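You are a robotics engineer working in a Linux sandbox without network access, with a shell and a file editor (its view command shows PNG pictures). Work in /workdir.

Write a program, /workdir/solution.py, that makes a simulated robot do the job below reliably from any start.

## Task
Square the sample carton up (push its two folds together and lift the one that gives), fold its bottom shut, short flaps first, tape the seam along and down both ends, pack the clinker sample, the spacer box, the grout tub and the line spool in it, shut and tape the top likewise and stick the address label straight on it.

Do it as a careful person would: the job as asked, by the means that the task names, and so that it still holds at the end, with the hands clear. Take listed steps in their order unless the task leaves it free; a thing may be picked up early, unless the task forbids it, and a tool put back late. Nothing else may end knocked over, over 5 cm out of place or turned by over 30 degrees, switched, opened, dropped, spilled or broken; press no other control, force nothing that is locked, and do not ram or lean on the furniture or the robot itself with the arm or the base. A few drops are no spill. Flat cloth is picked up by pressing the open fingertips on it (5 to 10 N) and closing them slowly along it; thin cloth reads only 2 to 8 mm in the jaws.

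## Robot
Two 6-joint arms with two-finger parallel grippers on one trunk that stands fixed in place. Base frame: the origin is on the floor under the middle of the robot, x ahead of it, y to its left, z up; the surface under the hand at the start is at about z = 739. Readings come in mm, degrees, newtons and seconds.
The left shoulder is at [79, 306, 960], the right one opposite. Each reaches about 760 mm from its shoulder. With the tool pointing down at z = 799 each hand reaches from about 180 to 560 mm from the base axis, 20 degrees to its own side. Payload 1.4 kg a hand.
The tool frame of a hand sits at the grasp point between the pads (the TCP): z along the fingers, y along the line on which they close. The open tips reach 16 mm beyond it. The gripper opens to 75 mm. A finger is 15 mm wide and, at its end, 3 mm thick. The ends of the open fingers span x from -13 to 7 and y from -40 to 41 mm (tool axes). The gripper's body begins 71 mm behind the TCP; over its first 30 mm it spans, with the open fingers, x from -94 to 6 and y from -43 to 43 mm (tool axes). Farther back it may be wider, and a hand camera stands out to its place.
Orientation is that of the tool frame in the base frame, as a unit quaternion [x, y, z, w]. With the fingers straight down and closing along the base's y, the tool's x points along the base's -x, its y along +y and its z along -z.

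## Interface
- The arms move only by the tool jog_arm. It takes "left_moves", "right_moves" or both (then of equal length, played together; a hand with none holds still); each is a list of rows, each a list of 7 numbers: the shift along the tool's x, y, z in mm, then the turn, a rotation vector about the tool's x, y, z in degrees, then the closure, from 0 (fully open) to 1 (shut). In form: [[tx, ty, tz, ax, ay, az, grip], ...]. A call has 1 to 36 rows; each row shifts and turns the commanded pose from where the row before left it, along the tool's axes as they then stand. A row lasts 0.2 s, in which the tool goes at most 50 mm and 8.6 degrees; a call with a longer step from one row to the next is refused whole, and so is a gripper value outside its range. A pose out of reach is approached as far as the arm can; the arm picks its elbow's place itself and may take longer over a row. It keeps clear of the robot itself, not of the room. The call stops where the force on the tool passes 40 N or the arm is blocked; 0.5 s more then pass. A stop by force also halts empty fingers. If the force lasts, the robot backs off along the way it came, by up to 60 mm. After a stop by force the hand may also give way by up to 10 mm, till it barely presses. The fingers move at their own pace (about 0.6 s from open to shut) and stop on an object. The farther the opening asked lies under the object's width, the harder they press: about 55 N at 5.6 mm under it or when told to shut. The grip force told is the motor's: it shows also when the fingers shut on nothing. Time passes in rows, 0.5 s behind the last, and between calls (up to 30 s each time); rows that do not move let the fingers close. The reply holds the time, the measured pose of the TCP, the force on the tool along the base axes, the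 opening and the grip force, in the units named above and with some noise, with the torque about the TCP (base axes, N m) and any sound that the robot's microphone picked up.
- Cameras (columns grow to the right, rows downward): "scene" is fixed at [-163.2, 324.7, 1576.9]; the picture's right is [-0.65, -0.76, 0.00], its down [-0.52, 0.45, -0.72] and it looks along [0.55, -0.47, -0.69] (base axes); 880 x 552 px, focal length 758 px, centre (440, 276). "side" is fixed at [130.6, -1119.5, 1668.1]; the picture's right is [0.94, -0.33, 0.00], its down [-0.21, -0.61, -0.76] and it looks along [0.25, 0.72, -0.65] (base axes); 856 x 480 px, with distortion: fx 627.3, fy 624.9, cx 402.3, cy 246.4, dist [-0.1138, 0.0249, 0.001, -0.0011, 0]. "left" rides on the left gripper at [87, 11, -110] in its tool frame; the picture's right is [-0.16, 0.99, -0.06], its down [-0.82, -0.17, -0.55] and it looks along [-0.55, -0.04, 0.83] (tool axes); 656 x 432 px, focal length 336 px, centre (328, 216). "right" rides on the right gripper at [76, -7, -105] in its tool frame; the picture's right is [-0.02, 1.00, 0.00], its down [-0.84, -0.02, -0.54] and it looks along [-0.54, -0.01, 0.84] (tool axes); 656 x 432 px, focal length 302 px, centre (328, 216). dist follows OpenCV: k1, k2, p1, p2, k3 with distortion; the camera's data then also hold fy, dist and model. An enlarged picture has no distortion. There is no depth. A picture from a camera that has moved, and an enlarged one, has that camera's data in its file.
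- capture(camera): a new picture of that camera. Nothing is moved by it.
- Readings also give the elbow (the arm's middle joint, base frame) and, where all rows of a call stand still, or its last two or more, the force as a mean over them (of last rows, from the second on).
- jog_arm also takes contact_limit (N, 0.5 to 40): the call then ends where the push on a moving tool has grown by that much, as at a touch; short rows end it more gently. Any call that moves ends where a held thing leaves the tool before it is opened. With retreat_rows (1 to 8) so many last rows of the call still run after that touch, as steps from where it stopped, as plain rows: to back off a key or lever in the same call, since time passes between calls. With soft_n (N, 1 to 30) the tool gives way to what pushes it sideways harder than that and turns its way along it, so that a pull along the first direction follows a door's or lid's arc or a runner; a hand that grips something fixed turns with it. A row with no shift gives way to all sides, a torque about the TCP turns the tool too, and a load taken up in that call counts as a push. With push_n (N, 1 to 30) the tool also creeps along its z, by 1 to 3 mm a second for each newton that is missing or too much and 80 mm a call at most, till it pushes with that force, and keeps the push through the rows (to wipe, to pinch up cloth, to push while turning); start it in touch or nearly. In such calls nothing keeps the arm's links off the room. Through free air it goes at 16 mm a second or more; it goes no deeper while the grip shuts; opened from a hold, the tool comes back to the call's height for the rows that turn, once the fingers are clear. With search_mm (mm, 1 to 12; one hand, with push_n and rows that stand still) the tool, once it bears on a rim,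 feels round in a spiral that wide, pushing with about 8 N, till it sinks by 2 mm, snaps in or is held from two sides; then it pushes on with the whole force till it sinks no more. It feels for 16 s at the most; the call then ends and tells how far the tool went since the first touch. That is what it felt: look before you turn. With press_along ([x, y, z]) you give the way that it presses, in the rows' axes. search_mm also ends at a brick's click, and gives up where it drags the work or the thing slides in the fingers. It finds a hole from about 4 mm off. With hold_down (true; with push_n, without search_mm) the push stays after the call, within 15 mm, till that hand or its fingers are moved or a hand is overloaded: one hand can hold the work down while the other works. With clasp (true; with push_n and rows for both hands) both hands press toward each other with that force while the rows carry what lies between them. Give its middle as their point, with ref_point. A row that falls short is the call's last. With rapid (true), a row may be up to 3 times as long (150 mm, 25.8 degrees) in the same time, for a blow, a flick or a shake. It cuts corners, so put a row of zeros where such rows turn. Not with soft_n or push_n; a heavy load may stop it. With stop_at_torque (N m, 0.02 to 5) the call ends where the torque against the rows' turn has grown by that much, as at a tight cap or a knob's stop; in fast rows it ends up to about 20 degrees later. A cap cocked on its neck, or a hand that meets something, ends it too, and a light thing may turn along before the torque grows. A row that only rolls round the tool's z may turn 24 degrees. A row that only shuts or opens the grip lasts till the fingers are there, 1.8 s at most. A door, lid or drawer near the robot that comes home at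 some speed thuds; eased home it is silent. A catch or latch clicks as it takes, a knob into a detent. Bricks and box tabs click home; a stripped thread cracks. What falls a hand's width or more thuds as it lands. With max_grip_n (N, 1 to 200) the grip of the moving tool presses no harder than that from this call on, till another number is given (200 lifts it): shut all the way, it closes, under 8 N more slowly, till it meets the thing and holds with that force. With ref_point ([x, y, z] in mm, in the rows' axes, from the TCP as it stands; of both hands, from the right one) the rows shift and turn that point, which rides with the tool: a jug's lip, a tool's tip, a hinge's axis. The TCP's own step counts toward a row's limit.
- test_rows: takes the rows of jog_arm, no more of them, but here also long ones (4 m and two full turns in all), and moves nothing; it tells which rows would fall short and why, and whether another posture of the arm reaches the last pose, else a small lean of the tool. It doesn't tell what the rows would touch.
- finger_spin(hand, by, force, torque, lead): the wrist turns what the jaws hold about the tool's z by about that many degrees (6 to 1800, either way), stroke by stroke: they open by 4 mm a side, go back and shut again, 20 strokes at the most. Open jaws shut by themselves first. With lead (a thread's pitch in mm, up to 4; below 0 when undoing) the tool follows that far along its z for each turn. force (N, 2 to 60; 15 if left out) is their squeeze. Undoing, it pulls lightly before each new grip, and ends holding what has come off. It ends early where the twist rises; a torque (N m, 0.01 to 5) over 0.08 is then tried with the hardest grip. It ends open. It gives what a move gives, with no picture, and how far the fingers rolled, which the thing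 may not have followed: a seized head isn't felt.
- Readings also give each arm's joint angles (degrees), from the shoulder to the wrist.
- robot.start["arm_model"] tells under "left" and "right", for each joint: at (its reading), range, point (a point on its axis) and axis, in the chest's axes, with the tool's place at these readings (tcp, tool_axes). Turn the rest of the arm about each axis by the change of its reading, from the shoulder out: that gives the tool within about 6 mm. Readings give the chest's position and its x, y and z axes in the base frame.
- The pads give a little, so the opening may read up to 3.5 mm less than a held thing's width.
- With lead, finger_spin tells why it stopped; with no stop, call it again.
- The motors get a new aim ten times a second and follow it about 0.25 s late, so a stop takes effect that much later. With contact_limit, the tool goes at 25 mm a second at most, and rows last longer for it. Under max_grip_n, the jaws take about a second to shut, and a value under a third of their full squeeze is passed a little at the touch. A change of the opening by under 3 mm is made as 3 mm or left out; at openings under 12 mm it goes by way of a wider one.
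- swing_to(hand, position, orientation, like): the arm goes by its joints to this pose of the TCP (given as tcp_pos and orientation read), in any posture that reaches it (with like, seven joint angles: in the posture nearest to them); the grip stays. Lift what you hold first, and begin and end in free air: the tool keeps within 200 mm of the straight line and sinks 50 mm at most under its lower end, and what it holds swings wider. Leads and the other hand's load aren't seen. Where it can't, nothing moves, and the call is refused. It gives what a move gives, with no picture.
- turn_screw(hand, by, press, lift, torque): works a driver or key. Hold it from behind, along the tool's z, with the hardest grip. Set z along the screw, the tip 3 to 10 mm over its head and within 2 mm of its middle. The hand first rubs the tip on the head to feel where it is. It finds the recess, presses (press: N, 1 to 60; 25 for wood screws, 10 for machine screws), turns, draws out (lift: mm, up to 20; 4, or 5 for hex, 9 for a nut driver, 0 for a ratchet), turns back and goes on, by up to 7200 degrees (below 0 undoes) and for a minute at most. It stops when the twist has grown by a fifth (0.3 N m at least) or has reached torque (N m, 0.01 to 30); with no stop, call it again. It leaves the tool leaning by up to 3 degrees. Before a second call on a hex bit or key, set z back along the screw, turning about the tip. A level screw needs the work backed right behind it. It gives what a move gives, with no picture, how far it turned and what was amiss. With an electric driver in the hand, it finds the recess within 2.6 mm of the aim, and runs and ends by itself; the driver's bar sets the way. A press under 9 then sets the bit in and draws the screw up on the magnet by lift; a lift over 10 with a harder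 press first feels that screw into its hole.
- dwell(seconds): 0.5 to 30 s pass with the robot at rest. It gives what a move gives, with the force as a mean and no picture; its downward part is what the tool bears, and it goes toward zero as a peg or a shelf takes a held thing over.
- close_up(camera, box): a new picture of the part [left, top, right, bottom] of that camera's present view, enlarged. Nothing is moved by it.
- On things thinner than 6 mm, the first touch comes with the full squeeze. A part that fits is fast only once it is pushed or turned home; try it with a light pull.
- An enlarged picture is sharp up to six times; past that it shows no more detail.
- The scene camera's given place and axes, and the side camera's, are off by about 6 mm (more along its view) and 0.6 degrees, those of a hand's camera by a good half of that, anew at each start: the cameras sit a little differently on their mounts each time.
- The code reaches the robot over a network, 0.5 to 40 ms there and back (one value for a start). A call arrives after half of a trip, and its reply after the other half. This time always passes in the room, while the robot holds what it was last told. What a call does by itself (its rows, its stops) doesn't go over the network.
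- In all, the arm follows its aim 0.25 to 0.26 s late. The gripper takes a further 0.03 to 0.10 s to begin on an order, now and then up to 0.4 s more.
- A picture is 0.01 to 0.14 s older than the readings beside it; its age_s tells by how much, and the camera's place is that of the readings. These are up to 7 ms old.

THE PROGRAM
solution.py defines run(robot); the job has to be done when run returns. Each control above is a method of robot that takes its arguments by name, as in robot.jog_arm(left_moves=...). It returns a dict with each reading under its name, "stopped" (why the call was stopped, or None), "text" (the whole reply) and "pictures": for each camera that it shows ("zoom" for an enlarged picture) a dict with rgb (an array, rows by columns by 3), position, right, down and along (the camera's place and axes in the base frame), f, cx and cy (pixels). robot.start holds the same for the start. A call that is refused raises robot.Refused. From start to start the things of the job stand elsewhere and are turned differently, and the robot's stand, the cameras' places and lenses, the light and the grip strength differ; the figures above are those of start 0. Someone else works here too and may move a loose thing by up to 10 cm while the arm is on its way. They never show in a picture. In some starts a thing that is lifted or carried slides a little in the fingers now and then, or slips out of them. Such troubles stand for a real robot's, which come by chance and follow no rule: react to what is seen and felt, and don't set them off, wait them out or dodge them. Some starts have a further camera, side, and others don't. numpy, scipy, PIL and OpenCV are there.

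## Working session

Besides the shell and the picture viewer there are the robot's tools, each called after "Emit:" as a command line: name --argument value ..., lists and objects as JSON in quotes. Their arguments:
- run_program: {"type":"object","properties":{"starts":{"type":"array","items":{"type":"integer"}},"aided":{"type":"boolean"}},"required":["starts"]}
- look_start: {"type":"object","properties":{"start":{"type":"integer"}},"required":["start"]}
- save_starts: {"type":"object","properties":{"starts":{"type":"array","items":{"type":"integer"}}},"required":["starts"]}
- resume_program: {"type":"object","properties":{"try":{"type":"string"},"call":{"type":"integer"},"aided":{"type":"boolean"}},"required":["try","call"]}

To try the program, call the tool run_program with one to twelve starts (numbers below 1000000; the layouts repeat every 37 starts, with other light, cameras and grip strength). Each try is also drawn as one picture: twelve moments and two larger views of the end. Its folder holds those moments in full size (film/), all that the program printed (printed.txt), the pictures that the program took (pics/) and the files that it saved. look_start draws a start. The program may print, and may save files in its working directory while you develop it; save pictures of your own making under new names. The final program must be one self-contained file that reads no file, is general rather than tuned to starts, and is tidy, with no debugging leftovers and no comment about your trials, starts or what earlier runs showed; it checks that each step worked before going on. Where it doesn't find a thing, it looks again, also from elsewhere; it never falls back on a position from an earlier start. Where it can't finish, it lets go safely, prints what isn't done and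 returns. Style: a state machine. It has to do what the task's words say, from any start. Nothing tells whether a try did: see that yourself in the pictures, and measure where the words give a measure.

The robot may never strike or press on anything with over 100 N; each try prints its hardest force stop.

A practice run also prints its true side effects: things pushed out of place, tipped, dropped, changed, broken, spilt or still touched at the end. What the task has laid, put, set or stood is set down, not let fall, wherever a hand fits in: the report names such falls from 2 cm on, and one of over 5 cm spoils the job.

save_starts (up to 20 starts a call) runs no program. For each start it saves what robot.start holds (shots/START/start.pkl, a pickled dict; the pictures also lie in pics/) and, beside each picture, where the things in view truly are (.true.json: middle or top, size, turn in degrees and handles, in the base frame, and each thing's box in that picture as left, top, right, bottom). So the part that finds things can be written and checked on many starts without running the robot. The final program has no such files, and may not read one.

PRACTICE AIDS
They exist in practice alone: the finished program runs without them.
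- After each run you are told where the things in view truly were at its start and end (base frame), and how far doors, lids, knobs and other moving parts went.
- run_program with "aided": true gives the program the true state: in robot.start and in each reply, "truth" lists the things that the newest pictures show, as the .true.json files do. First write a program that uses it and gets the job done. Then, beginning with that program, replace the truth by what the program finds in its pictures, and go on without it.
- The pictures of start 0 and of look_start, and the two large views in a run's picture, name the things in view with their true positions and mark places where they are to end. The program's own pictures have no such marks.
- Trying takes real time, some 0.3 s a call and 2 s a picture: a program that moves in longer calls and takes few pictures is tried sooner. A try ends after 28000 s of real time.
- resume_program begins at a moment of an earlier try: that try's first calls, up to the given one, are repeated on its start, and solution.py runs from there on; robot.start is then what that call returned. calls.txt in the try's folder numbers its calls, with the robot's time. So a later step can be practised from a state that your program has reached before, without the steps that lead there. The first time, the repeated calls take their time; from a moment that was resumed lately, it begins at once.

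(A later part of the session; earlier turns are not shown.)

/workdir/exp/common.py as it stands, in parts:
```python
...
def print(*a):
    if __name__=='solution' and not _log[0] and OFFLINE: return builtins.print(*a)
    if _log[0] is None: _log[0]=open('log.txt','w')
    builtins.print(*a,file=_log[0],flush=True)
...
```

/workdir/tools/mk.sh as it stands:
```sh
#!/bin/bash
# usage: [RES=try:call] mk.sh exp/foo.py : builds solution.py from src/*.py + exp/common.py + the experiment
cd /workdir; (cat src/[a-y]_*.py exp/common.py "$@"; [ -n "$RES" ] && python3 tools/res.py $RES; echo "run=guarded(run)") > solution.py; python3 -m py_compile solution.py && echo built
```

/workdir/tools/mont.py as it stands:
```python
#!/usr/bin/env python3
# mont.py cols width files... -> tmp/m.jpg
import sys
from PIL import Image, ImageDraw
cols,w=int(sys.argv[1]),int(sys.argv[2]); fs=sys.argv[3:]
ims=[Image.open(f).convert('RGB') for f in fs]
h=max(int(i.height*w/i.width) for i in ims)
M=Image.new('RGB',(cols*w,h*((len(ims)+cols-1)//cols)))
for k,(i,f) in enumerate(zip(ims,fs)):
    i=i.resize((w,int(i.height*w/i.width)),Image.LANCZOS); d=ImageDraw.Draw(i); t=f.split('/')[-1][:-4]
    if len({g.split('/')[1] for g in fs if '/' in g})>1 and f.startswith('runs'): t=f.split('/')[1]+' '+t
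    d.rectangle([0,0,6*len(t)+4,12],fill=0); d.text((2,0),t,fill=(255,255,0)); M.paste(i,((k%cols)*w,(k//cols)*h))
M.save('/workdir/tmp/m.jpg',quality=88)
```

```bash
cd /workdir && cat src/a_base.py src/b_arm.py src/c_rig.py exp/common.py
```

```text
import math

import cv2
import numpy as np
from scipy import ndimage, optimize
from scipy.spatial.transform import Rotation

X, Y, Z = np.eye(3)
SIDES = ("left", "right")


class Trouble(Exception):
    """A step did not work out."""


# ---------------------------------------------------------------- geometry

def vec(*values):
    return np.array(values, float)


def norm(v):
    return float(np.linalg.norm(v))


def unit(v):
    v = np.asarray(v, float)
    return v / np.linalg.norm(v, axis=-1, keepdims=True)


def wrap(angle, period=360.0):
    return (angle + period / 2) % period - period / 2


def sin(angle):
    return math.sin(math.radians(angle))


def cos(angle):
    return math.cos(math.radians(angle))


def atan2(y, x):
    return math.degrees(math.atan2(y, x))


def heading(v):
    return atan2(v[1], v[0])


def rot(turn):
    """Rotation matrix of a rotation vector in degrees."""
    return cv2.Rodrigues(np.radians(np.asarray(turn, float)))[0]


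def turn_of(matrix):
    """Rotation vector in degrees of a rotation matrix or pose."""
    return Rotation.from_matrix(matrix[:3, :3]).as_rotvec(degrees=True)


def pose(position=(0, 0, 0), axes=None):
    out = np.eye(4)
    out[:3, 3] = position
    if axes is not None:
        out[:3, :3] = axes[:3, :3]
    return out


def inverse(frame):
    return pose(-frame[:3, :3].T @ frame[:3, 3], frame[:3, :3].T)


def apply(frame, points):
    return np.asarray(points, float) @ frame[:3, :3].T + frame[:3, 3]


def shifted(frame, by):
    """The pose moved along the axes that it is given in."""
    return pose(frame[:3, 3] + by, frame)


def about(point, turn):
    """The motion that turns by a rotation vector about a point."""
    point, matrix = np.asarray(point, float), rot(turn)
    return pose(point - matrix @ point, matrix)


def axes_zx(z, x):
    """Axes with the given z and with x as near to the given one as can be."""
    z = unit(z)
    y = unit(np.cross(z, x))
    return np.column_stack([np.cross(y, z), y, z])


def blend(a, b, share):
    turn = turn_of(a[:3, :3].T @ b[:3, :3])
    return pose(a[:3, 3] + share * (b[:3, 3] - a[:3, 3]), a[:3, :3] @ rot(share * turn))


def gap(a, b):
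    """Distance and angle between two poses."""
    return norm(a[:3, 3] - b[:3, 3]), norm(turn_of(a[:3, :3].T @ b[:3, :3]))


def pointing(yaw, pitch=0.0, roll=0.0):
    """Tool axes: fingers down, then raised by pitch toward the heading yaw, rolled about themselves."""
    return rot(yaw * Z) @ rot(-pitch * Y) @ np.diag([-1.0, 1.0, -1.0]) @ rot(roll * Z)


# ---------------------------------------------------------------- arm model

class Chain:
    """Kinematics of one arm: a turntable, three parallel pitch joints, a wrist yaw and a roll."""

    USED = [0, 1, 3, 4, 5, 6]
    STIFFNESS = vec(80, 80, 80, 10, 10, 10)

    def __init__(self, model, chest):
        self.at = np.array(model["at"])[self.USED]
        self.range = np.array(model["range"])[self.USED]
        self.point = np.array(model["point"])[self.USED] + chest
        self.axis = unit(np.array(model["axis"])[self.USED])
        self.tool = pose(np.array(model["tcp"]) + chest,
                         Rotation.from_matrix(np.array(model["tool_axes"]).T).as_matrix())
        upright = vec(0, 0, 90, 90, 90, 0)
        links = self.links(upright)
        self.tool = links[-1] @ self.tool
        self.point = np.array([apply(link, p) for link, p in zip(links, self.point)])
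        self.axis = np.array([link[:3, :3] @ a for link, a in zip(links, self.axis)])
        self.at = upright
        self.foot = self.point[0]
        wrist = vec(self.point[5][0], self.foot[1], self.point[4][2])
        self.wrist_in_tool = apply(inverse(self.tool), wrist)
        self.wrist_drop = self.point[3][2] - wrist[2]
        upper, fore = self.point[2] - self.point[1], self.point[3] - self.point[2]
        self.upper, self.fore = norm(upper), norm(fore)
        self.fore_lean = atan2(fore[0], fore[2])
        self.sense = np.sign([self.axis[0][2], self.axis[4][0], self.axis[5][2]])

    def links(self, joints):
        out, total = [], np.eye(4)
        for point, axis, change in zip(self.point, self.axis, joints - self.at):
            total = total @ about(point, axis * change)
            out.append(total)
        return out

    def forward(self, joints):
        return self.links(joints)[-1] @ self.tool

    def jacobian(self, joints, point):
        """Columns: speed of a point (mm/rad) and spin of the tool for each joint."""
        links = self.links(joints)
        axes = np.array([link[:3, :3] @ a for link, a in zip(links, self.axis)])
        places = np.array([apply(link, p) for link, p in zip(links, self.point)])
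        return np.vstack([np.cross(axes, point - places).T, axes.T])

    def pressing(self, tool, *pushes):
        """The pose to command so that the soft arm stands at the tool pose and exerts forces (point, force, ...)."""
        joints = self.solve(tool)[0]
        torques = sum(self.jacobian(joints, point)[:3].T @ force for point, force in zip(pushes[::2], pushes[1::2]))
        return self.forward(joints + np.degrees(torques / 1000 / self.STIFFNESS))

    def solve(self, tool):
        """Joint angles for a tool pose, and the degrees left to the nearest limit (below 0: out of reach)."""
        wrist = apply(tool, self.wrist_in_tool)
        yaw = heading(wrist - self.foot)
        c, s = cos(yaw), sin(yaw)
        m = np.array([[c, s, 0], [-s, c, 0], [0, 0, 1]]) @ tool[:3, :3] @ self.tool[:3, :3].T
        side = math.degrees(math.asin(max(-1.0, min(1.0, -m[1, 2]))))
        pitch, roll = atan2(m[0, 2], m[2, 2]), atan2(m[1, 0], m[1, 1])
        out = math.hypot(*(wrist - self.foot)[:2]) - (self.point[1][0] - self.foot[0]) + self.wrist_drop * sin(pitch)
        up = wrist[2] - self.point[1][2] + self.wrist_drop * cos(pitch)
        span = math.hypot(out, up)
        beyond = max(0.0, span - self.upper - self.fore)
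        bend = (span ** 2 - self.upper ** 2 - self.fore ** 2) / (2 * self.upper * self.fore)
        bend = math.degrees(math.acos(max(-1.0, min(1.0, bend))))
        shoulder = atan2(out, up) - atan2(self.fore * sin(bend), self.upper + self.fore * cos(bend))
        elbow = bend - self.fore_lean
        joints = self.at + vec(yaw * self.sense[0], shoulder, elbow, pitch - shoulder - elbow,
                               side * self.sense[1], roll * self.sense[2])
        spare = min((joints - self.range[:, 0]).min(), (self.range[:, 1] - joints).min(), bend - 12 - beyond)
        return joints, float(spare)

    def balls(self, tool, width):
        """The hand, the wrist and the forearm as balls (x, y, z, radius)."""
        hand = [(85, 0, -115, 17), (45, 0, -115, 6), (10, 0, -115, 6)]
        hand += [(-44, 0, z, 31) for z in (-115, -145, -175)]
        hand += [(x, y, -78, 14) for x in (-80, -44, -8) for y in (-36, 0, 36)]
        for way in (-1, 1):
            for back in (0, 0.25, 0.5, 0.75, 1):
                radius = 2 + 10 * back
                hand += [(x, way * (width / 2 + radius), 14 - 68 * back, radius)
                         for x in np.linspace(-11 - 71 * back, 7 - radius, 2 + int(2 * back))]
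        hand = np.array(hand)
        hand[:, :3] = apply(tool, hand[:, :3])
        links = self.links(self.solve(tool)[0])
        elbow, knuckle = apply(links[2], self.point[2]), apply(links[3], self.point[3])
        wrist = apply(tool, self.wrist_in_tool)
        motor = wrist + links[3][:3, 0] * 60
        limb = [(*p, 33) for p in (motor, (motor + knuckle) / 2, *np.linspace(knuckle, elbow, 7))]
        return np.vstack([hand, limb])


def trunk_clearance(balls):
    """Least distance of balls from the robot's beam and the arms' feet."""
    x, y, z, radius = balls.T
    beam = np.hypot(np.maximum(x - 140, 0), np.maximum(z - 840, 0))
    foot = np.sqrt((x - 62) ** 2 + (np.abs(y) - 300) ** 2 + np.maximum(z - 960, 0) ** 2) - 55
    return float((np.minimum(beam, foot) - radius).min())


def ball_clearance(a, b):
    return float((np.linalg.norm(a[:, None, :3] - b[:, :3], axis=2) - a[:, None, 3] - b[:, 3]).min())


# ---------------------------------------------------------------- motion

class Hand:
    def __init__(self, side, chain):
        self.side, self.chain = side, chain
        self.grip = 0.0
        self.aim = None

    def take(self, reply):
        s = self.side
        self.read = pose(reply[s + "_tcp_pos"], Rotation.from_quat(reply[s + "_orientation"]).as_matrix())
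        self.joints = np.array(reply[s + "_joint angles"])[Chain.USED]
        self.force = np.array(reply.get(s + "_mean force", reply[s + "_wrist_force"]))
        self.torque = np.array(reply[s + "_wrist_torque"])
        self.width = reply[s + "_gripper_width"]


class Rig:
    def __init__(self, robot):
        self.robot = robot
        start = robot.start
        model = start["arm_model"]
        self.left, self.right = (Hand(s, Chain(model[s], vec(0, 0, 960))) for s in SIDES)
        self.hands = {"left": self.left, "right": self.right}
        self.take(start)
        for hand in self.hands.values():
            hand.aim = hand.read.copy()
            hand.grip = 0.0 if hand.width > 70 else 1.0

    def take(self, reply):
        self.reply = reply
        if "left_tcp_pos" in reply:
            for hand in self.hands.values():
                hand.take(reply)
        return reply

    def go(self, left=None, right=None, step=35.0, turn=7.0, lg=None, rg=None, hold=0, **options):
        paths = {s: (p if isinstance(p, list) else [p]) for s, p in zip(SIDES, (left, right)) if p is not None}
        for s, g in zip(SIDES, (lg, rg)):
            if g is not None:
                self.hands[s].grip = g
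                paths.setdefault(s, [self.hands[s].aim] * max([1] + [len(p) for p in paths.values()]))
        dense = {s: [self.hands[s].aim] for s in paths}
        for k in range(len(next(iter(paths.values())))):
            gaps = [gap(dense[s][-1], paths[s][k]) for s in paths]
            n = max(1, *(math.ceil(max(d / step, a / turn)) for d, a in gaps))
            for s in paths:
                a = dense[s][-1]
                dense[s] += [blend(a, paths[s][k], (i + 1) / n) for i in range(n)]
        for s in paths:
            dense[s] += [dense[s][-1]] * hold
            for tool in dense[s][1:]:
                joints, spare = self.hands[s].chain.solve(tool)
                if spare < 0:
                    raise Trouble(f"the {s} hand cannot reach {tool[:3, 3].round()} {joints.round()} {spare:.1f}")
        total = len(next(iter(dense.values()))) - 1
        for first in range(0, total, 36):
            rows = {}
            for s, d in dense.items():
                part = d[first:first + 37]
                steps = [inverse(a) @ b for a, b in zip(part, part[1:])]
                rows[s + "_moves"] = [[*map(float, m[:3, 3]), *map(float, turn_of(m)), float(self.hands[s].grip)] for m in steps]
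                self.hands[s].aim = part[-1]
            if not OFFLINE:
                verdict = self.robot.test_rows(**rows)["text"]
                if "fall short" in verdict:
                    raise Trouble(verdict)
            else:
                for i in range(first + 1, first + len(part)):
                    B = [h.chain.balls(dense[s][i] if s in dense else h.aim, 75 * (1 - h.grip)) for s, h in self.hands.items()]
                    c = trunk_clearance(B[0]), trunk_clearance(B[1]), ball_clearance(*B), min((b[:, 2] - b[:, 3]).min() for b in B)
                    if min(c[:2]) < 30 or c[2] < 10:
                        print("TIGHT", self.robot._n + CALL0 + 1, i, I(c)); break
            reply = self.take(self.robot.jog_arm(**rows, **options))
            if reply["stopped"]:
                print("STOPPED", reply["stopped"])
                for s in paths:
                    self.hands[s].aim = self.hands[s].read.copy()
                break
        return reply

np.set_printoptions(precision=1, suppress=True, linewidth=200)
from PIL import Image
import pickle, builtins
_log=[None]
def print(*a):
    if __name__=='solution' and not _log[0] and OFFLINE: return builtins.print(*a)
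    if _log[0] is None: _log[0]=open('log.txt','w')
    builtins.print(*a,file=_log[0],flush=True)
import os
OFFLINE=os.path.exists('tools/mk.sh')
def I(v): return '('+' '.join(str(int(round(x))) for x in v)+')'
def show(rig, tag='', sides=SIDES, q=False):
    o=[f'#{rig.robot._n+CALL0-1}', tag]
    for s in sides:
        h=rig.hands[{'l':'left','r':'right'}[s[0]]]
        o+=[s[0].upper()+I(h.read[:3,3])+' e'+I(h.read[:3,3]-h.aim[:3,3])+' a'+I(turn_of(h.read[:3,:3]@h.aim[:3,:3].T))+' F'+I(h.force)+f' w{h.width:.0f}'+(' q'+I(h.joints) if q else '')]
    print(*o)
    known=('left_','right_','chest','clock','stopped','text','truth','pictures','left joints allow','right joints allow')
    for k,v in rig.reply.items():
        if not k.startswith(known) and k!='arm_model' and 'left_tcp_pos' in rig.reply: print('   >>',k,v)
def truth(rig):
    return {t['name']:t for t in rig.reply.get('truth',[])}
def oracle(T):
    """box frame (z to bottom flaps, y to left wall, x to back wall), wall angle, flap angles"""
    P={k[14:]:v for k,v in T.items() if k.startswith('sample carton ')}
    th=[P[k]['now'] if k!='back wall' else 180-P[k]['now'] for k in P if k.endswith('wall')]
    th=th[0] if th else LAST.get('th',90); LAST['th']=th
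    d=vec(sin(th),-cos(th),0); n=vec(cos(th),sin(th),0)
    W={'front':(-82*X,X,Y),'back':(82*X,-X,Y),'left':(110*Y+2*n,-n,d),'right':(-110*Y-2*n,n,d)}
    W['front']=(-80*d-2*X,X,Y); W['back']=(80*d+2*X,-X,Y)
    m,w=[],[]
    if 'sample carton' in T: m+=[W['front'][0]]; w+=[T['sample carton']['centre']]
    for k,v in P.items():
        k=k.split()
        if k[0]=='inside': continue
        c,inw,_=W[k[0]]
        if k[1]=='wall': m+=[c,c+60*Z]; w+=[v['centre'],np.array(v['centre'])+60*np.array(v['axis'])]
        else:
            e=Z if k[1]=='bottom' else -Z; pv=c+e*(46.5 if k[0] in SIDES else 50.5); f=v['now']
            m+=[pv,pv+40*(e*cos(f)+inw*sin(f)),pv+60*np.cross(e,inw)]; w+=[v['pivot'],v['centre'],np.array(v['pivot'])+60*np.array(v['axis'])]
    if len(m)<3: return None,th,{}
    m,w=np.array(m),np.array(w,float); A=Rotation.align_vectors(w-w.mean(0),m-m.mean(0))[0].as_matrix()
    return pose(w.mean(0)-A@m.mean(0),A),th,{k[:-5]:v['now'] for k,v in P.items() if k.endswith('flap')}
LAST={}
def cstate(rig,tag=''):
    B,th,F=oracle(truth(rig)); g=lambda n: str(int(round(F[n]))) if n in F else '?'
    if B is None: return print('   C unseen')
    print('   C',tag,I(B[:3,3]),'yaw',round(heading(B[:3,1])-90),'tilt',round(atan2(B[2,0],B[2,2])),round(atan2(B[2,1],1)),'W',round(th),'bot',*[g(w+' bottom') for w in ('left','right','front','back')],'top',*[g(w+' top') for w in ('left','right','front','back')])
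    return B
def snap(rig,cam,name=None,box=None):
    r=rig.robot.close_up(camera=cam,box=box) if box else rig.robot.capture(camera=cam)
    rig.take(r)
    p=r['pictures']['zoom' if box else cam]
    if name: Image.fromarray(p['rgb']).save(name+'.png')
    return p

def tipat(p,R,tip=vec(0,0,16)): return pose(np.array(p)-R@tip,R)

_take=Rig.take
def _logtake(self,reply):
    _take(self,reply)
    if 'left_tcp_pos' in reply and self.left.aim is not None and not reply['stopped'] and not OFFLINE:
        with open('joints.txt','a') as f:
            for i,h in enumerate(self.hands.values()): builtins.print(self.robot._n+CALL0-1,i,*np.round(np.r_[h.chain.solve(h.aim)[0],h.joints,h.force,h.torque],2),file=f)
    return reply
Rig.take=_logtake
def zoom(rig,cam,P,name,half=120):
    c=CAMS.get(cam) or CAMS.setdefault(cam,snap(rig,cam)); d=np.array(P)-c['position']; z=d@c['along']
    u=c['cx']+c['f']*(d@c['right'])/z; w=c['cy']+c['f']*(d@c['down'])/z; r=c['f']*half/z; H,W=c['rgb'].shape[:2]
    return snap(rig,cam,name,[int(max(0,u-r*1.6)),int(max(0,w-r)),int(min(W,u+r*1.6)),int(min(H,w+r))])
CAMS={}
def guarded(f):
    def run(robot):
        robot.start.setdefault('arm_model',MODEL)
        try: f(robot)
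        except Exception as e:
            if OFFLINE: raise
            import traceback; print(''.join(traceback.format_exc().splitlines(True)[-9:]))
    return run
MODEL={'left': {'at': [-16.59, 6.79, 0.0, 104.53, 69.06, 90.82, -16.64], 'range': [[-148.0, 173.0], [-88.0, 118.0], [0.0, 0.0], [2.0, 175.0], [-88.0, 88.0], [2.0, 178.0], [-118.0, 118.0]], 'point': [[60.0, 300.0, -40.9], [79.2, 305.7, 0.0], [79.2, 305.7, 0.0], [109.1, 314.6, 262.1], [348.7, 386.0, 228.9], [386.1, 397.2, 154.7], [347.9, 386.3, 119.7]], 'axis': [[0.0, 0.0, -1.0], [-0.2856, 0.9584, 0.0], [0.0, 0.0, 0.0], [-0.2856, 0.9584, 0.0], [-0.2856, 0.9584, 0.0], [0.9583, 0.2856, -0.0068], [0.0106, -0.0119, 0.9999]], 'slides': [False, False, False, False, False, False, False], 'tcp': [302.5, 387.9, -10.9], 'tool_axes': [[-0.9999, 0.0007, 0.0106], [0.0009, 0.9999, 0.0119], [-0.0106, 0.0119, -0.9999]]}, 'right': {'at': [7.01, 1.57, 0.0, 108.83, 69.57, 89.65, 7.08], 'range': [[-148.0, 173.0], [-88.0, 118.0], [0.0, 0.0], [2.0, 175.0], [-88.0, 88.0], [2.0, 178.0], [-118.0, 118.0]], 'point': [[60.0, -300.0, -40.9], [79.8, -297.5, 0.0], [79.8, -297.5, 0.0], [87.0, -296.7, 263.9], [335.7, -266.1, 234.8], [374.9, -261.3, 160.8], [335.7, -265.9, 125.5]], 'axis': [[0.0, 0.0, 1.0], [-0.122, 0.9925, 0.0], [0.0, 0.0, 0.0], [-0.122, 0.9925, 0.0], [-0.122, 0.9925, 0.0], [-0.9925, -0.122, -0.0007], [-0.0001, 0.0061, -1.0]], 'slides': [False, False, False, False, False, False, False], 'tcp': [291.7, -265.0, -5.5], 'tool_axes': [[-1.0, 0.0012, 0.0001], [0.0012, 1.0, 0.0061], [-0.0001, 0.0061, -1.0]]}}
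def jpath(H,T,n=8,frm=None):
    a=H.chain.solve(H.aim if frm is None else frm)[0]; b=H.chain.solve(T)[0]
    return [H.chain.forward(a+(b-a)*(i+1)/n) for i in range(n-1)]+[T]
RESUME=None; CALL0=0
_init=Rig.__init__
def _rinit(self,robot):
    _init(self,robot)
    if RESUME:
        for h,q in zip(self.hands.values(),RESUME): h.aim=h.chain.forward(np.array(q))
Rig.__init__=_rinit
```

Emit:
resume_program --try "029_start4" --call 100 --aided true

```text
start 4: the program ran to its end; ended at 177 s after 11 calls; force stops 0; side effects: sample carton left bottom is still touched; sample carton right bottom is still touched; sample carton front bottom is still touched; picture: runs/030_start4/film.png
truly, at the start (base frame, mm): sample carton middle [358.0, -124.0, 737.0], turned -82.0 degrees; clinker sample middle [323.0, 127.0, 747.0], turned -91.0 degrees; sample carton inside top [314.0, -130.0, 818.0], turned -82.0 degrees; spacer box middle [471.0, 233.0, 753.0], turned 93.0 degrees; grout tub middle [590.0, 248.0, 753.0], turned -60.0 degrees; line spool middle [436.0, 146.0, 752.0], turned -93.0 degrees; address label middle [537.0, 104.0, 810.0], turned -95.0 degrees; sample carton left bottom flap middle [268.0, -107.0, 743.0], turned to 0.0 degrees (shut 90.0, open 0.0); sample carton left wall middle [354.0, -94.0, 743.0], turned to 2.0 degrees (shut 90.0, open 0.0); sample carton front bottom flap middle [268.0, -137.0, 737.0], turned to 0.0 degrees (shut 90.0, open 0.0); sample carton left top flap middle [441.0, -82.0, 743.0], turned to 0.0 degrees (shut 90.0, open 0.0); sample carton front top flap middle [449.0, -112.0, 737.0], turned to 0.0 degrees (shut 90.0, open 0.0); sample carton back bottom flap middle [290.0, -295.0, 746.0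], turned to 0.0 degrees (shut 90.0, open 0.0); sample carton back wall middle [380.0, -283.0, 746.0], turned to 178.0 degrees (shut 90.0, open 0.0); sample carton right bottom flap middle [298.0, -325.0, 739.0], turned to -0.0 degrees (shut 90.0, open 0.0); sample carton right wall middle [385.0, -313.0, 739.0], turned to 2.0 degrees (shut 90.0, open 0.0)
truly, at the end (base frame, mm): sample carton middle [428.0, -98.0, 866.0], turned -88.0 degrees; clinker sample middle [323.0, 127.0, 747.0], turned -91.0 degrees; sample carton inside top [509.0, -96.0, 911.0], turned -88.0 degrees; spacer box middle [471.0, 233.0, 753.0], turned 93.0 degrees; line spool middle [428.0, 117.0, 761.0], turned -54.0 degrees; address label middle [537.0, 105.0, 810.0], turned -96.0 degrees; sample carton left bottom flap middle [463.0, -61.0, 951.0], turned to 21.4 degrees (shut 90.0, open 0.0); sample carton front bottom flap middle [415.0, -99.0, 956.0], turned to -17.5 degrees (shut 90.0, open 0.0); sample carton right bottom flap middle [483.0, -271.0, 953.0], turned to 8.1 degrees (shut 90.0, open 0.0); sample carton back bottom flap middle [530.0, -227.0, 958.0], turned to -5.5 degrees (shut 90.0, open 0.0); sample carton left wall middle [475.0, -52.0, 866.0], turned to 34.6 degrees (shut 90.0, open 0.0); sample carton right wall middle [478.0, -274.0, 866.0], turned to 34.6 degrees (shut 90.0, open 0.0); sample carton back wall middle [526.0, -227.0, 866.0], turned to 145.4 degrees (shut 90.0, open 0.0); sample carton left top flap middle [475.0, -52.0, 779.0], turned to 0.2 degrees (shut 90.0, open 0.0); sample carton right top flap middle [478.0, -274.0, 779.0], turned to 0.3 degrees (shut 90.0, open 0.0); sample carton front top flap middle [428.0, -98.0, 775.0], turned to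 0.1 degrees (shut 90.0, open 0.0)
truly, parts that move: sample carton left bottom flap turns from 90 (shut) to 0 (open) degrees: 0 at the start, 0 to 26.5 on the way, 21.4 at the end; sample carton left wall turns from 90 (shut) to 0 (open) degrees: 2 at the start, 2 to 135 on the way, 34.6 at the end; sample carton front bottom flap turns from 90 (shut) to 0 (open) degrees: 0 at the start, -17.5 to 1.2 on the way, -17.5 at the end; sample carton left top flap turns from 90 (shut) to 0 (open) degrees: 0 at the start, 0 to 0.9 on the way, 0.2 at the end; sample carton front top flap turns from 90 (shut) to 0 (open) degrees: 0 at the start, 0 to 1.9 on the way, 0.1 at the end; sample carton back bottom flap turns from 90 (shut) to 0 (open) degrees: 0 at the start, -17.4 to 7.9 on the way, -5.5 at the end; sample carton back wall turns from 90 (shut) to 0 (open) degrees: 178 at the start, 45 to 178 on the way, 145.4 at the end; sample carton right bottom flap turns from 90 (shut) to 0 (open) degrees: -0 at the start, -0.5 to 16.2 on the way, 8.1 at the end
```

```bash
cd /workdir && cat exp/sq.py exp/tipm.py exp/gun.py exp/e12.py exp/e6.py exp/e7.py; cat tools/mk.sh tools/last.sh tools/dry.py
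```

```text
tip=vec(-3,0,16)
def wall(rig):
    T=truth(rig)
    for n in ('left','right'):
        if f'sample carton {n} wall' in T: return T[f'sample carton {n} wall']['now']
    return 180-T.get('sample carton back wall',{}).get('now',178)
def lying(rig):
    B,th,F=oracle(truth(rig)); yaw=heading(-B[:3,1]); return apply(B,-80*vec(sin(th),-cos(th),0)-4*X),yaw,vec(cos(yaw),sin(yaw),0)
WEDGE=vec(-17,0,12)
def square(rig,top):
    robot=rig.robot; R=rig.right; L=rig.left
    C,yaw,er=lying(rig)
    def lp(a,z,f=0,fz=0,t=30): p=C+er*a+z*Z; return L.chain.pressing(tipat(p,pointing(yaw,t,-90),tip),p,f*er+fz*Z)
    def rp(a,z,f=0,fz=0,t=20): p=C+er*a+z*Z; return R.chain.pressing(tipat(p,pointing(yaw+160,t,0),WEDGE),p,-f*er+fz*Z)
    def at(H): d=apply(H.read,tip if H is L else WEDGE)-C; return d@er,d[2]
    def rep(t): print(rig.robot._n-1,t,'L',np.array(at(L)),I([L.force@er,L.force[2]]),'R',np.array(at(R)),I([R.force@er,R.force[2]]),'W',wall(rig),truth(rig).get('sample carton',{}).get('tilt'),I([(lying(rig)[0]-C)@er]))
    rig.go(left=lp(-118,100),right=rp(285,100),lg=1,rg=1)
    rig.go(left=lp(-118,20),right=rp(285,30))
    rig.go(left=lp(-118,-3),right=rp(285,6),hold=2,step=8); rep('down')
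    zl=at(L)[1]; zr=at(R)[1]; al=at(L)[0]
    rig.go(left=lp(al,zl,0,-2),right=rp(al+378,zr+1),hold=2,step=5); ar=al+380; rep('in')
    for f in (10,17,24,30):
        rig.go(left=lp(al,zl,f,-3-f*.2),right=rp(ar,zr+max(0,f-10)*.9,f),step=8); rep('push')
    if wall(rig)<4 and not OFFLINE: snap(rig,'scene','a0'); raise Trouble('flat')
    S=((24,35,4),(16,50,8),(8,65,15))
    rig.go(left=[lp(al,zl,f,-3-f*.2) for f,z,d in S],right=[rp(ar-d,zr+z,f) for f,z,d in S],step=8); rep('ease')
    arc=lambda a,fz=0,t=15: rp(al+224+160*cos(a),8+160*sin(a),0,fz,t)
    A=(45,60,75,90)
    rig.go(left=[lp(al,zl,0,-2,t=max(30,a-50)) for a in A],right=[arc(a,-a/15) for a in A],step=12); rep('a90')
    rig.go(left=[lp(al-40,zl+30,t=40),lp(al-90,zl+120,t=40)]); rep('leftaway')
    rig.go(right=[arc(100,-8),arc(112,-8,10)],step=10); rep('112')
    rig.go(right=rp(al+224+160*cos(112),8+160*sin(top)+4,0,-2,0),step=10); rep('over'); snap(rig,'scene','a0')
    rig.go(right=[rp(al+224+160*(cos(112)-cos(top)+cos(a)),12+160*sin(a),0,0,0) for a in range(top,85,-10)],step=10); rep('back')
    rig.go(right=shifted(R.aim,20*Z+20*er)); rep('free')
CT=vec(-3,0,16)
def box(c,yaw,tilt): return pose(c,rot(yaw*Z)@rot(-tilt*Y))
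def cl(H,B,at,q,out=0,f=0,s=0):
    k=1 if H.side=='left' else -1; W=B@pose((0,110*k,0),rot(s*Z)); p=apply(W,vec(at[0],(4+out)*k,at[1]))
    return H.chain.pressing(tipat(p,W[:3,:3]@rot(-q*Y)@pointing(-90*k,48,-90*k),CT),p,-f*k*B[:3,1])
def clgo(rig,S,**k): return rig.go(left=[cl(rig.left,*s) for s in S],right=[cl(rig.right,*s) for s in S],**k)
def raised(H,T,z):
    q=H.chain.solve(T)[0]
    for i in range(40):
        p=H.chain.forward(q)[:3,3]
        if p[2]>z-1: break
        q[1:3]+=np.degrees(np.linalg.lstsq(np.vstack([H.chain.jacobian(q,p)[:3,1:3],30*np.eye(2)]),[0,0,min(10,z-p[2]),0,0],rcond=None)[0]); q[2]=max(q[2],27)
    return H.chain.forward(q)
def via(H,T,z=960):
    a=raised(H,H.aim,z); b=raised(H,T,z); return [a]+jpath(H,b,6,a)+[T]
def gunframe(rig):
    g=truth(rig)['red tape gun']; A=rot(g['yaw']*Z)
    return pose(np.array(g['handles'][0])+A@vec(235,-34,0),A)
GRIP=pose((-190,34,-3),np.diag([1.,-1,-1]))
def gstate(rig,tag=''):
    g=truth(rig).get('red tape gun'); R=rig.right
    if g: print('   G',tag,'c',I(apply(inverse(R.read),g['centre'])),'h',I(apply(inverse(R.read),g['handles'][0])),g['yaw'],g['tilt'],g['foot_top_z'],{k:v for k,v in g.items() if k not in('name','centre','handles','yaw','tilt','foot_top_z','size','box')})
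def gp(H,p,yaw=0,lean=0,f=vec(0,0,0)):
    A=pointing(yaw,88,-lean)@GRIP[:3,:3].T; T=pose(p,A)@GRIP
    return H.chain.pressing(T,apply(T,vec(70,-25,0)),4.5*Z,np.array(p,float),f)
def roller(H): return (H.read@inverse(GRIP))[:3,3]
def run(robot):
    rig=Rig(robot); R=rig.right; L=rig.left
    snap(rig,'side'); B,th,_=oracle(truth(rig))
    if OFFLINE: B,th=box((462,-109,803),-18,90),52
    y0=heading(B[:3,1])-90; B=box(B[:3,3],y0,90); C=apply(B,-80*vec(sin(th),-cos(th),0)); C[2]=735; F=box(C,y0,90)
    lp=lambda a,z: tipat(apply(F,(z,a,0)),pointing(y0-65,52,-90),tip)
    roof=lambda a,dy=0: pose(apply(F,(6+160*sin(a),-160*cos(a)+dy,95)),pointing(y0,70,-90))
    rig.go(left=via(L,lp(135,15),850)); rig.go(left=lp(114,2),step=8,hold=1)
    rig.go(right=[roof(a) for a in (60,75,90,105,118)],step=15,hold=2); cstate(rig); show(rig,'118')
    rig.go(left=[lp(160,30),lp(260,90)])
    rig.go(right=[roof(a,160*cos(a)+75) for a in (130,145,158)],step=12,hold=2); cstate(rig); show(rig,'158','r'); zoom(rig,'scene',C,'a',220)
    rig.go(right=[shifted(roof(a,160*cos(a)+75*(a-90)/68),(158-a)*.2*Z) for a in (145,130,110,90)],step=15,hold=2); snap(rig,'side'); cstate(rig); show(rig,'90','r')
    P=R.aim[:3,3].copy(); c=vec(420,-140,735+131); E=apply(box(c,-10,0),(82,0,95)); path=[]
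    for t in np.linspace(0,1,9)[1:]:
        a=90*t; p=P+(E-P)*t; p[2]=735+14+164*cos(a)+226*sin(a); path.append(pose(p,pointing(y0+(-10-y0)*t,min(70,max(16,90-a-5)),-90)))
    rig.go(right=path,step=15,hold=2); cstate(rig); show(rig,'up','r')
    rig.go(right=shifted(R.aim,25*X),rg=0,step=8,hold=3)
    rig.go(right=raised(R,R.aim,1040),step=12); snap(rig,'side'); B=cstate(rig); show(rig,'free','r')
    if OFFLINE: B=box((460,-140,866),-13,0)
    def sp(H,a,F=0*X,r=68):
        k=1 if H is L else -1; W=B@pose((0,110*k,46.5)); p=apply(W,(0,k*(-r*sin(a)+6*cos(a)),r*cos(a)+6*sin(a)))
        return H.chain.pressing(tipat(p,W[:3,:3]@pointing(-90*k+(20 if k>0 else -20),55,0),vec(-13+min(20,max(0,a)/3),0,16)),p,F)
    rig.go(left=via(L,sp(L,-25),1040),right=via(R,sp(R,-25),1040),lg=1,rg=1); show(rig,'pre'); cstate(rig)
    def to(A):
        for a in A:
            rig.go(left=sp(L,a,-L.force),right=sp(R,a,-R.force),step=8,hold=3); _,th,F=oracle(truth(rig)); g=lambda n:F.get(n+' bottom',np.nan)
            print(a,'W',round(th),'flaps',np.array([g(n) for n in ('left','right','front','back')]),I(L.force@B[:3,:3]),I(R.force@B[:3,:3]))
            if abs(th-90)>25 and not OFFLINE: raise Trouble('shear')
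    to((0,15,30,45,60,75,90,90)); zoom(rig,'side',B[:3,3]+60*Z,'b',130); show(rig); to((75,60,45,30,60,90,105,120,120)); zoom(rig,'side',B[:3,3]+60*Z,'c',130); to((105,90,75,60,45))
    rig.go(left=shifted(L.aim,60*Z+60*Y),right=shifted(R.aim,60*Z-60*Y)); cstate(rig)
    rig.take(robot.dwell(seconds=20)); cstate(rig); show(rig,'end'); zoom(rig,'side',B[:3,3]+60*Z,'d',130)
def run(robot):
    rig=Rig(robot); R=rig.right; L=rig.left
    rig.go(right=pose((400,-520,950),pointing(-30,30,0))); snap(rig,'right','look')
    print(truth(rig)['red tape gun']); G=gunframe(rig); T=G@GRIP
    print(R.chain.solve(T))
    rig.go(right=[shifted(T,100*Z)],rg=0.2); rig.go(right=T,step=15,hold=2); show(rig,'at','r'); gstate(rig)
    rig.go(right=shifted(R.aim,T[:3,3]-R.read[:3,3]),hold=2); show(rig,'at','r'); snap(rig,'right','at'); gstate(rig)
    rig.go(rg=1,hold=3); show(rig,'shut','r'); gstate(rig)
    rig.go(right=shifted(T,100*Z),step=12,hold=3); show(rig,'lift','r'); snap(rig,'right','lift'); gstate(rig)
    rig.take(robot.dwell(seconds=10)); snap(rig,'side','s0'); gstate(rig)
    H=pose((480,-400,1020),pointing(0,90,0))
    rig.go(right=jpath(R,shifted(H,-150*Y+60*Z))+[H],step=20,turn=5,hold=3); show(rig,'hang','r',True); snap(rig,'right','hang'); gstate(rig); snap(rig,'side','s1'); snap(rig,'scene','s2')
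def run(robot):
    rig=Rig(robot); R=rig.right; L=rig.left
    def rep(t): show(rig,t+I(roller(R)),'r')
    p=vec(420,-70,745); T=tipat(p,pointing(-80,50,-90))
    rig.go(left=jpath(L,shifted(T,100*Z)),lg=1); rig.go(left=[T,L.chain.pressing(T,p,-15*Z)],step=15)
    x=480
    for i,(lean,f) in enumerate(((0,14),(35,12))):
        rig.go(right=gp(R,(x,-290,790),10,lean),hold=3); rep('above')
        rig.go(right=[gp(R,(x,-290,760),10,lean),gp(R,(x,-290,760),10,lean,-f*Z)],step=8,hold=3); rep('press'); snap(rig,'left',f'a{i}',[0,0,328,216]); gstate(rig)
        for y in (-260,-200):
            rig.go(right=gp(R,(x,y,760),10,lean,-f*Z),step=8,hold=3); rep('draw')
        rig.go(right=[gp(R,(x,-200,760),10,lean),gp(R,(x,-200,790),10,lean)],step=8,hold=3); rep('lift'); zoom(rig,'side',(x,-260,760),f'b{i}',160)
#!/bin/bash
# usage: [RES=try:call] mk.sh exp/foo.py : builds solution.py from src/*.py + exp/common.py + the experiment
cd /workdir; (cat src/[a-y]_*.py exp/common.py "$@"; [ -n "$RES" ] && python3 tools/res.py $RES; echo "run=guarded(run)") > solution.py; python3 -m py_compile solution.py && echo built
#!/bin/bash
cd /workdir; d=$(ls -d runs/* | tail -1); cat $d/log.txt; f=$(ls $d/*.png | grep -v film); rm -f tmp/m.jpg; [ -n "$f" ] && python3 tools/mont.py ${1:-4} ${2:-420} $f
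# kinematic dry run of solution.py (reach check only)
import sys; sys.path.insert(0,'/workdir/tools'); sys.path.insert(0,'/workdir')
import truth as TR; import solution as S, numpy as np
from scipy.spatial.transform import Rotation
class Rb:
    _n=0
    class Refused(Exception): pass
    def __init__(s,k):
        s.start=TR.start(k); th=TR.things(k)
        th.setdefault('red tape gun',{'name': 'red tape gun', 'centre': [457.0, -537.0, 773.0], 'size': [307.0, 125.0, 58.0], 'yaw': 53.0, 'tilt': 0, 'foot_top_z': [744.0, 802.0], 'handles': [[414.0, -622.0, 773.0]]})
        s.start['truth']=list(th.values()); s.r=dict(s.start)
    def set(s,h,T): s.r[h+'_tcp_pos']=T[:3,3]; s.r[h+'_orientation']=Rotation.from_matrix(T[:3,:3]).as_quat()
    def jog_arm(s,**k):
        s._n+=1
        for h in S.SIDES:
            T=S.pose(s.r[h+'_tcp_pos'],Rotation.from_quat(s.r[h+'_orientation']).as_matrix())
            for row in k.get(h+'_moves',[]): T=T@S.pose(row[:3],S.rot(row[3:6]))
            s.set(h,T)
        return dict(s.r)
    def swing_to(s,hand,position,orientation,**k):
        s._n+=1; s.set(hand,S.pose(position,Rotation.from_quat(orientation).as_matrix())); return dict(s.r)
    def dwell(s,**k): s._n+=1; return dict(s.r)
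    def capture(s,**k): s._n+=1; return dict(s.r)
    def close_up(s,camera,**k): s._n+=1; return dict(s.r,pictures={'zoom':s.r['pictures'][camera]})
S.Image.Image.save=lambda *a,**k:None
if len(sys.argv)<3: S.show=S.gstate=lambda *a,**k:None; S.cstate=lambda r,*a:S.oracle(S.truth(r))[0]
def make(a):
    if ':' not in a: return Rb(int(a))
    t,c=a.split(':'); import glob; d=glob.glob(f'/workdir/runs/{int(t):03d}_*')[0]; r=Rb(int(d.split('start')[1])%37)
    J=np.loadtxt(d+'/joints.txt')
    for i,h in enumerate(S.SIDES):
        q=J[(J[:,1]==i)&(J[:,0]<=int(c))][-1,2:8]; r.set(h,S.Chain(S.MODEL[h],S.vec(0,0,960)).forward(q))
    r.start=dict(r.r); return r
S.run(make(sys.argv[1])); print('dry ok')
```

```bash
cd /workdir && tools/last.sh; cat runs/029_start4/log.txt | head -60
```

```text
   C  (450 -125 867) yaw -12 tilt 0 0 W 86 bot 0 0 1 1 top ? ? ? ?
0 W 86 flaps [ 0.  -0.5  1.2  1.4] (0 0 -1) (0 0 0) (0 0 0)
20 W 86 flaps [8.6 7.1 1.2 1.4] (-1 3 0) (-1 -3 0) (0 2 0)
40 W 69 flaps [26.5 16.2 -8.3 -3.9] (-1 6 1) (-1 -5 2) (23 7 0)
60 W 35 flaps [ 21.4   8.1 -17.5  -5.5] (0 2 1) (0 -4 3) (34 -31 0)
    try: f(robot)
         ~^^^^^^^
  File "solution.py", line 453, in run
    to(sp,(0,20,40,60,80,95,105,115,115)); zoom(rig,'side',B[:3,3]+60*Z,'a',130); show(rig)
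    ~~^^^^^^^^^^^^^^^^^^^^^^^^^^^^^^^^^^^
  File "solution.py", line 452, in to
    if abs(th-90)>25 and not OFFLINE: raise Trouble('shear')
                                      ^^^^^^^^^^^^^^^^^^^^^^
<run_path>.Trouble: shear

   C  (473 -60 819) yaw -26 tilt 86 -3 W 121 bot 0 0 1 -9 top 0 ? ? -1
#84 118 L(532 53 815) e(23 -6 68) a(-9 -4 -1) F(2 4 11) w0 R(409 19 900) e(-2 -21 18) a(-5 -3 -3) F(-6 -9 3) w3
   C  (468 -57 810) yaw -27 tilt 90 2 W 135 bot 0 0 1 -4 top ? ? ? -1
#88 158 R(407 33 871) e(-3 -7 70) a(-5 -12 -5) F(-9 -5 12) w3
   C  (457 -91 820) yaw -23 tilt 85 0 W 111 bot 0 0 1 -12 top 0 ? ? -1
#93 90 R(386 -34 914) e(-2 -2 0) a(-1 -1 -1) F(0 2 -1) w3
   >> taken 
   C  (464 -124 879) yaw -16 tilt 13 0 W 86 bot 0 0 1 8 top ? 0 ? -1
#95 up R(513 -149 990) e(12 6 15) a(3 -5 -1) F(3 1 4) w3
   C  (450 -125 866) yaw -12 tilt 0 0 W 86 bot 0 0 1 1 top 0 ? ? ?
#100 free R(524 -152 1037) e(-1 2 -3) a(0 0 0) F(4 2 1) w75
   >> taken 
#102 pre L(478 36 973) e(0 0 2) a(0 0 0) F(1 -1 1) w0 R(409 -282 973) e(0 1 3) a(0 0 0) F(2 -1 0) w0
   C  (450 -125 866) yaw -12 tilt 0 0 W 86 bot 0 0 1 1 top 0 0 2 ?
0 W 86 flaps [ 0.  -0.5  1.2  1.4] (-1 0 0) (0 0 -1)
15 W 86 flaps [5.9 5.8 1.2 1.4] (-1 2 0) (-1 -2 -1)
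30 W 86 flaps [18.5 21.4  1.   0.8] (-2 4 0) (-1 -4 1)
45 W 86 flaps [33.9 35.6  0.  -0.1] (-2 5 0) (0 -4 1)
60 W 87 flaps [18.  47.6  0.  -0.3] (0 1 0) (1 -2 2)
75 W 87 flaps [18.1 57.2  0.  -0.3] (-1 0 2) (1 0 5)
90 W 88 flaps [20.  79.2  0.  -0.7] (-1 -1 4) (1 1 4)
90 W 88 flaps [20.8 92.2  0.  -0.7] (-2 -2 7) (-1 0 4)
#120  L(468 -82 955) e(13 -21 49) a(-6 -7 -2) F(-2 -2 7) w0 R(429 -174 929) e(13 7 20) a(2 -5 1) F(-1 1 4) w0
   >> 4.38 times; it has an f, cx and cy of its own 
75 W 87 flaps [16.7 77.6  0.  -0.7] (0 -3 8) (0 1 1)
60 W 87 flaps [30.8 48.6  0.  -0.7] (1 0 5) (0 1 -1)
45 W 87 flaps [19.5 48.5  0.  -0.7] (0 0 0) (0 0 -1)
30 W 87 flaps [15.7 48.5  0.  -0.7] (0 0 0) (0 1 -1)
60 W 87 flaps [15.7 48.5  0.  -0.7] (-2 0 0) (-1 0 0)
90 W 86 flaps [15.7 48.7  0.  -0.7] (0 0 0) (1 0 1)
105 W 86 flaps [21.8 55.6  0.  -1.1] (-1 1 1) (-1 -3 7)
120 W 86 flaps [26.1 64.4  0.  -3. ] (0 1 1) (-3 -5 14)
120 W 86 flaps [27.  66.3  0.  -3.4] (0 1 1) (-3 -6 18)
105 W 86 flaps [25.3 66.4  0.  -3.4] (-1 1 0) (-2 -4 17)
90 W 87 flaps [19.5 78.8  0.  -1.8] (-1 0 0) (1 0 12)
75 W 87 flaps [19.5 69.6  0.  -1.4] (0 0 0) (2 1 7)
60 W 87 flaps [19.5 48.6  0.  -1.4] (0 0 0) (0 1 -1)
45 W 87 flaps [19.5 48.6  0.  -1.4] (0 0 0) (0 0 -1)
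   C  (458 -75 866) yaw -16 tilt 0 0 W 87 bot 20 49 0 -1 top 0 0 ? ?
   C  (458 -75 866) yaw -16 tilt 0 0 W 87 bot 20 49 0 -1 top 0 0 ? ?
#152 end L(465 12 1034) e(1 0 -3) a(0 1 0) F(1 0 0) w0 R(431 -261 1038) e(-1 0 0) a(0 0 0) F(-1 1 0) w0
```

View /workdir/runs/030_start4/film.png

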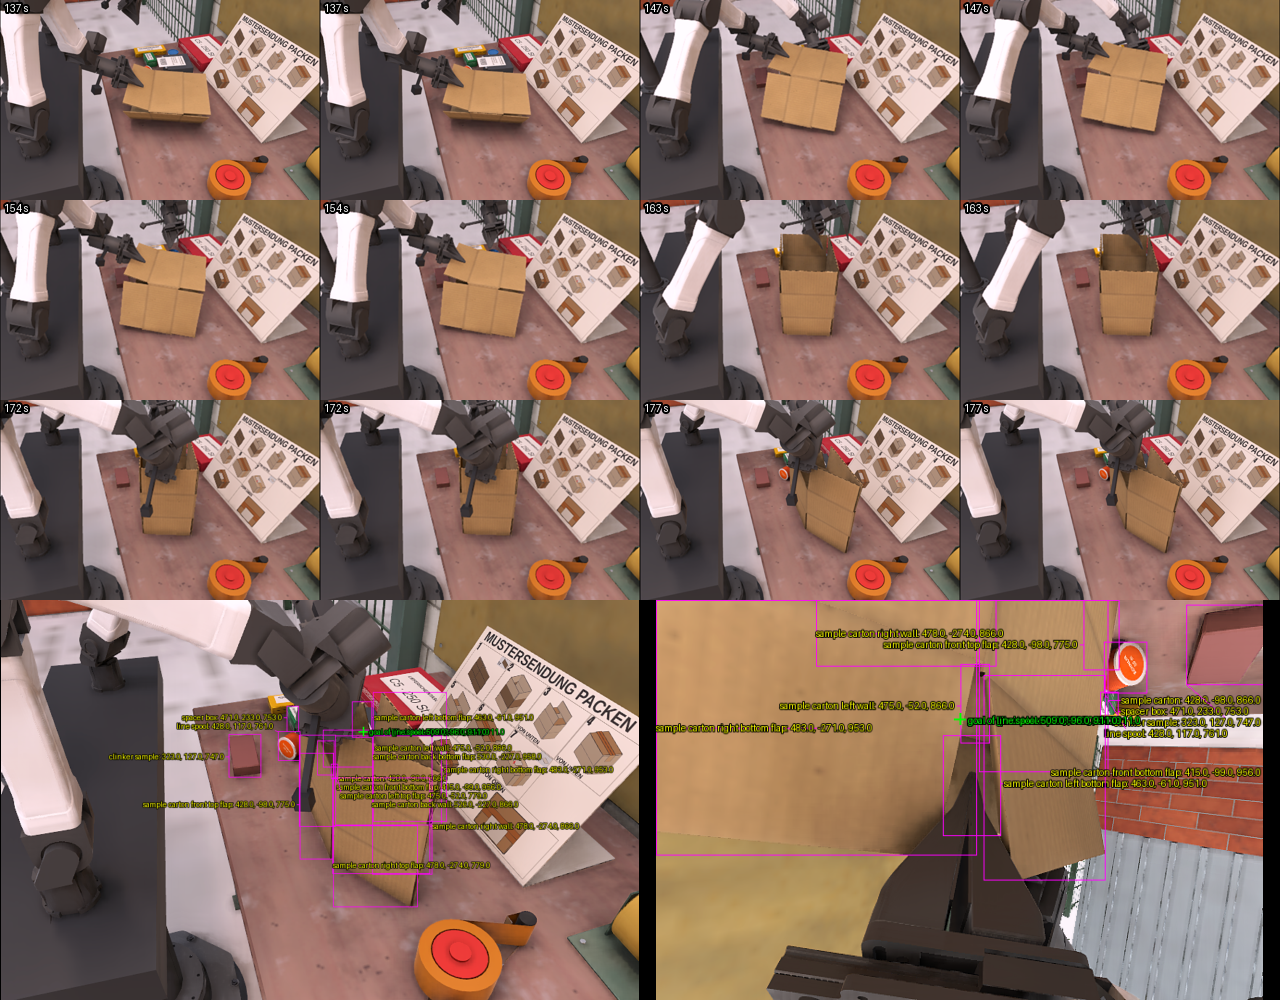

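```bash
cd /workdir
ls runs; ls runs/030_start4 runs/030_start4/film | head -40; cat tools/cam.py tools/tops.py tools/truth.py; python3 -c "
from PIL import Image
im=Image.open('runs/030_start4/film/'+sorted(__import__('os').listdir('runs/030_start4/film'))[0]); print(im.size)"
```

```text
003_start1
004_start35
005_start35
006_start8
007_start35
008_start35
009_start35
010_start12
011_start4
012_start4
013_start4
014_start4
015_start4
016_start4
017_start4
018_start4
019_start4
020_start4
021_start4
022_start4
023_start4
024_start4
025_start4
026_start4
027_start4
028_start4
029_start4
030_start4
runs/030_start4:
calls.txt
film
film.png
joints.txt
log.txt
pics
printed.txt
solution.py

runs/030_start4/film:
00_137s.png
01_137s.png
02_147s.png
03_147s.png
04_154s.png
05_154s.png
06_163s.png
07_163s.png
08_172s.png
09_172s.png
10_177s.png
11_177s.png
import numpy as np, cv2, json
from PIL import Image
def load(p):
    d=json.load(open(p.replace('.png','.json')))
    d={k:(np.array(v) if isinstance(v,list) else v) for k,v in d.items()}
    d['rgb']=np.array(Image.open(p).convert('RGB')); return d
def project(c,P):
    d=np.asarray(P,float)-c['position']
    z=d@c['along']; z=np.where(z>1,z,np.nan)
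    x=d@c['right']/z; y=d@c['down']/z
    if 'dist' in c:
        k1,k2,p1,p2,k3=c['dist']; r=x*x+y*y; g=1+k1*r+k2*r*r+k3*r**3
        x,y=x*g+2*p1*x*y+p2*(r+2*x*x),y*g+p1*(r+2*y*y)+2*p2*x*y
    return np.stack([c['cx']+c['f']*x,c['cy']+c.get('fy',c['f'])*y],-1)
def ray(c,u):
    u=np.asarray(u,float)
    x=(u[...,0]-c['cx'])/c['f']; y=(u[...,1]-c['cy'])/c.get('fy',c['f'])
    if 'dist' in c:
        q=cv2.undistortPoints(np.stack([x,y],-1).reshape(-1,1,2),np.eye(3),np.array(c['dist'],float)).reshape(u.shape); x,y=q[...,0],q[...,1]
    d=x[...,None]*c['right']+y[...,None]*c['down']+c['along']
    return d/np.linalg.norm(d,axis=-1,keepdims=True)
def onz(c,u,z):
    d=ray(c,u); return c['position']+d*((z-c['position'][2])/d[...,2])[...,None]
def top(c,z,x0=100,x1=900,y0=-900,y1=600,mm=2):
    xs=np.arange(x1,x0,-mm); ys=np.arange(y1,y0,-mm)
    X,Y=np.meshgrid(xs,ys,indexing='ij')
    u=np.nan_to_num(project(c,np.stack([X,Y,np.full(X.shape,z)],-1)),nan=-9).astype(np.float32)
    return cv2.remap(c['rgb'],u[...,0]-.5,u[...,1]-.5,cv2.INTER_LINEAR)
import sys; sys.path.insert(0,'/workdir/tools')
import truth as T, cam, numpy as np, cv2
from PIL import Image
ks=[int(a) for a in sys.argv[1:]]; mm=4; x0,x1,y0,y1=150,850,-850,450
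def px(p): return (int((y1-p[1])/mm),int((x1-p[0])/mm))
ims=[]
for k in ks:
    th=T.things(k); z=min(t['foot_top_z'][0] for t in th.values() if 'foot_top_z' in t)
    A=[cam.top(cam.load(f'/workdir/shots/{k}/pics/000_{n}.png'),z,x0,x1,y0,y1,mm) for n in ('scene','side')]
    def sc(a): h=cv2.cvtColor(a,cv2.COLOR_RGB2HSV).astype(float); return cv2.blur((h[...,1]*h[...,2]>5000)+.3*(h[...,2]>0),(31,31))
    s=[sc(a) for a in A]; i=int(s[1].mean()>s[0].mean())
    a=np.where((s[i]+.3>=s[1-i])[...,None],A[i],A[1-i]).copy()
    cv2.rectangle(a,px((350,-20)),px((510,-240)),(0,255,255),1)
    cv2.putText(a,str(k),(2,14),0,.5,(255,255,0),2); ims.append(cv2.copyMakeBorder(a,1,1,1,1,0,value=(255,255,255)))
while len(ims)%5: ims.append(ims[0]*0)
Image.fromarray(np.vstack([np.hstack(ims[i:i+5]) for i in range(0,len(ims),5)])).save('/workdir/tmp/m.jpg',quality=90)
import json,glob,pickle
def things(s):
    out={}
    for f in sorted(glob.glob(f'/workdir/shots/{s}/pics/*.true.json')):
        for t in json.load(open(f))['things']:
            out.setdefault(t['name'],t)
    return out
def start(s):
    return pickle.load(open(f'/workdir/shots/{s}/start.pkl','rb'))
(640, 400)
```

```bash
cd /workdir && ls runs/003_start1 runs/004_start35 tmp pics | head -80; cat runs/030_start4/printed.txt | head; cat runs/030_start4/calls.txt | tail -15
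```

```text
pics:

runs/003_start1:
calls.txt
film
film.png
pics
printed.txt
solution.py
z0.png
z1.png
z2.png
z3.png
z4.png
z5.png
z6.png

runs/004_start35:
calls.txt
film
film.png
pics
printed.txt
solution.py
v0.png
v1.png
v2.png
v3.png
v4.png
v5.png

tmp:
all.txt
m0.jpg
m1.jpg
m2.jpg
m3.jpg
tops.jpg
97 161.3 s jog_arm
98 161.3 s test_rows
99 163.0 s jog_arm
100 163.0 s capture
101 163.1 s capture
102 163.1 s test_rows
103 168.1 s jog_arm
104 168.1 s test_rows
105 170.2 s jog_arm
106 170.3 s test_rows
107 172.4 s jog_arm
108 172.4 s test_rows
109 174.5 s jog_arm
110 174.6 s test_rows
111 176.5 s jog_arm
```

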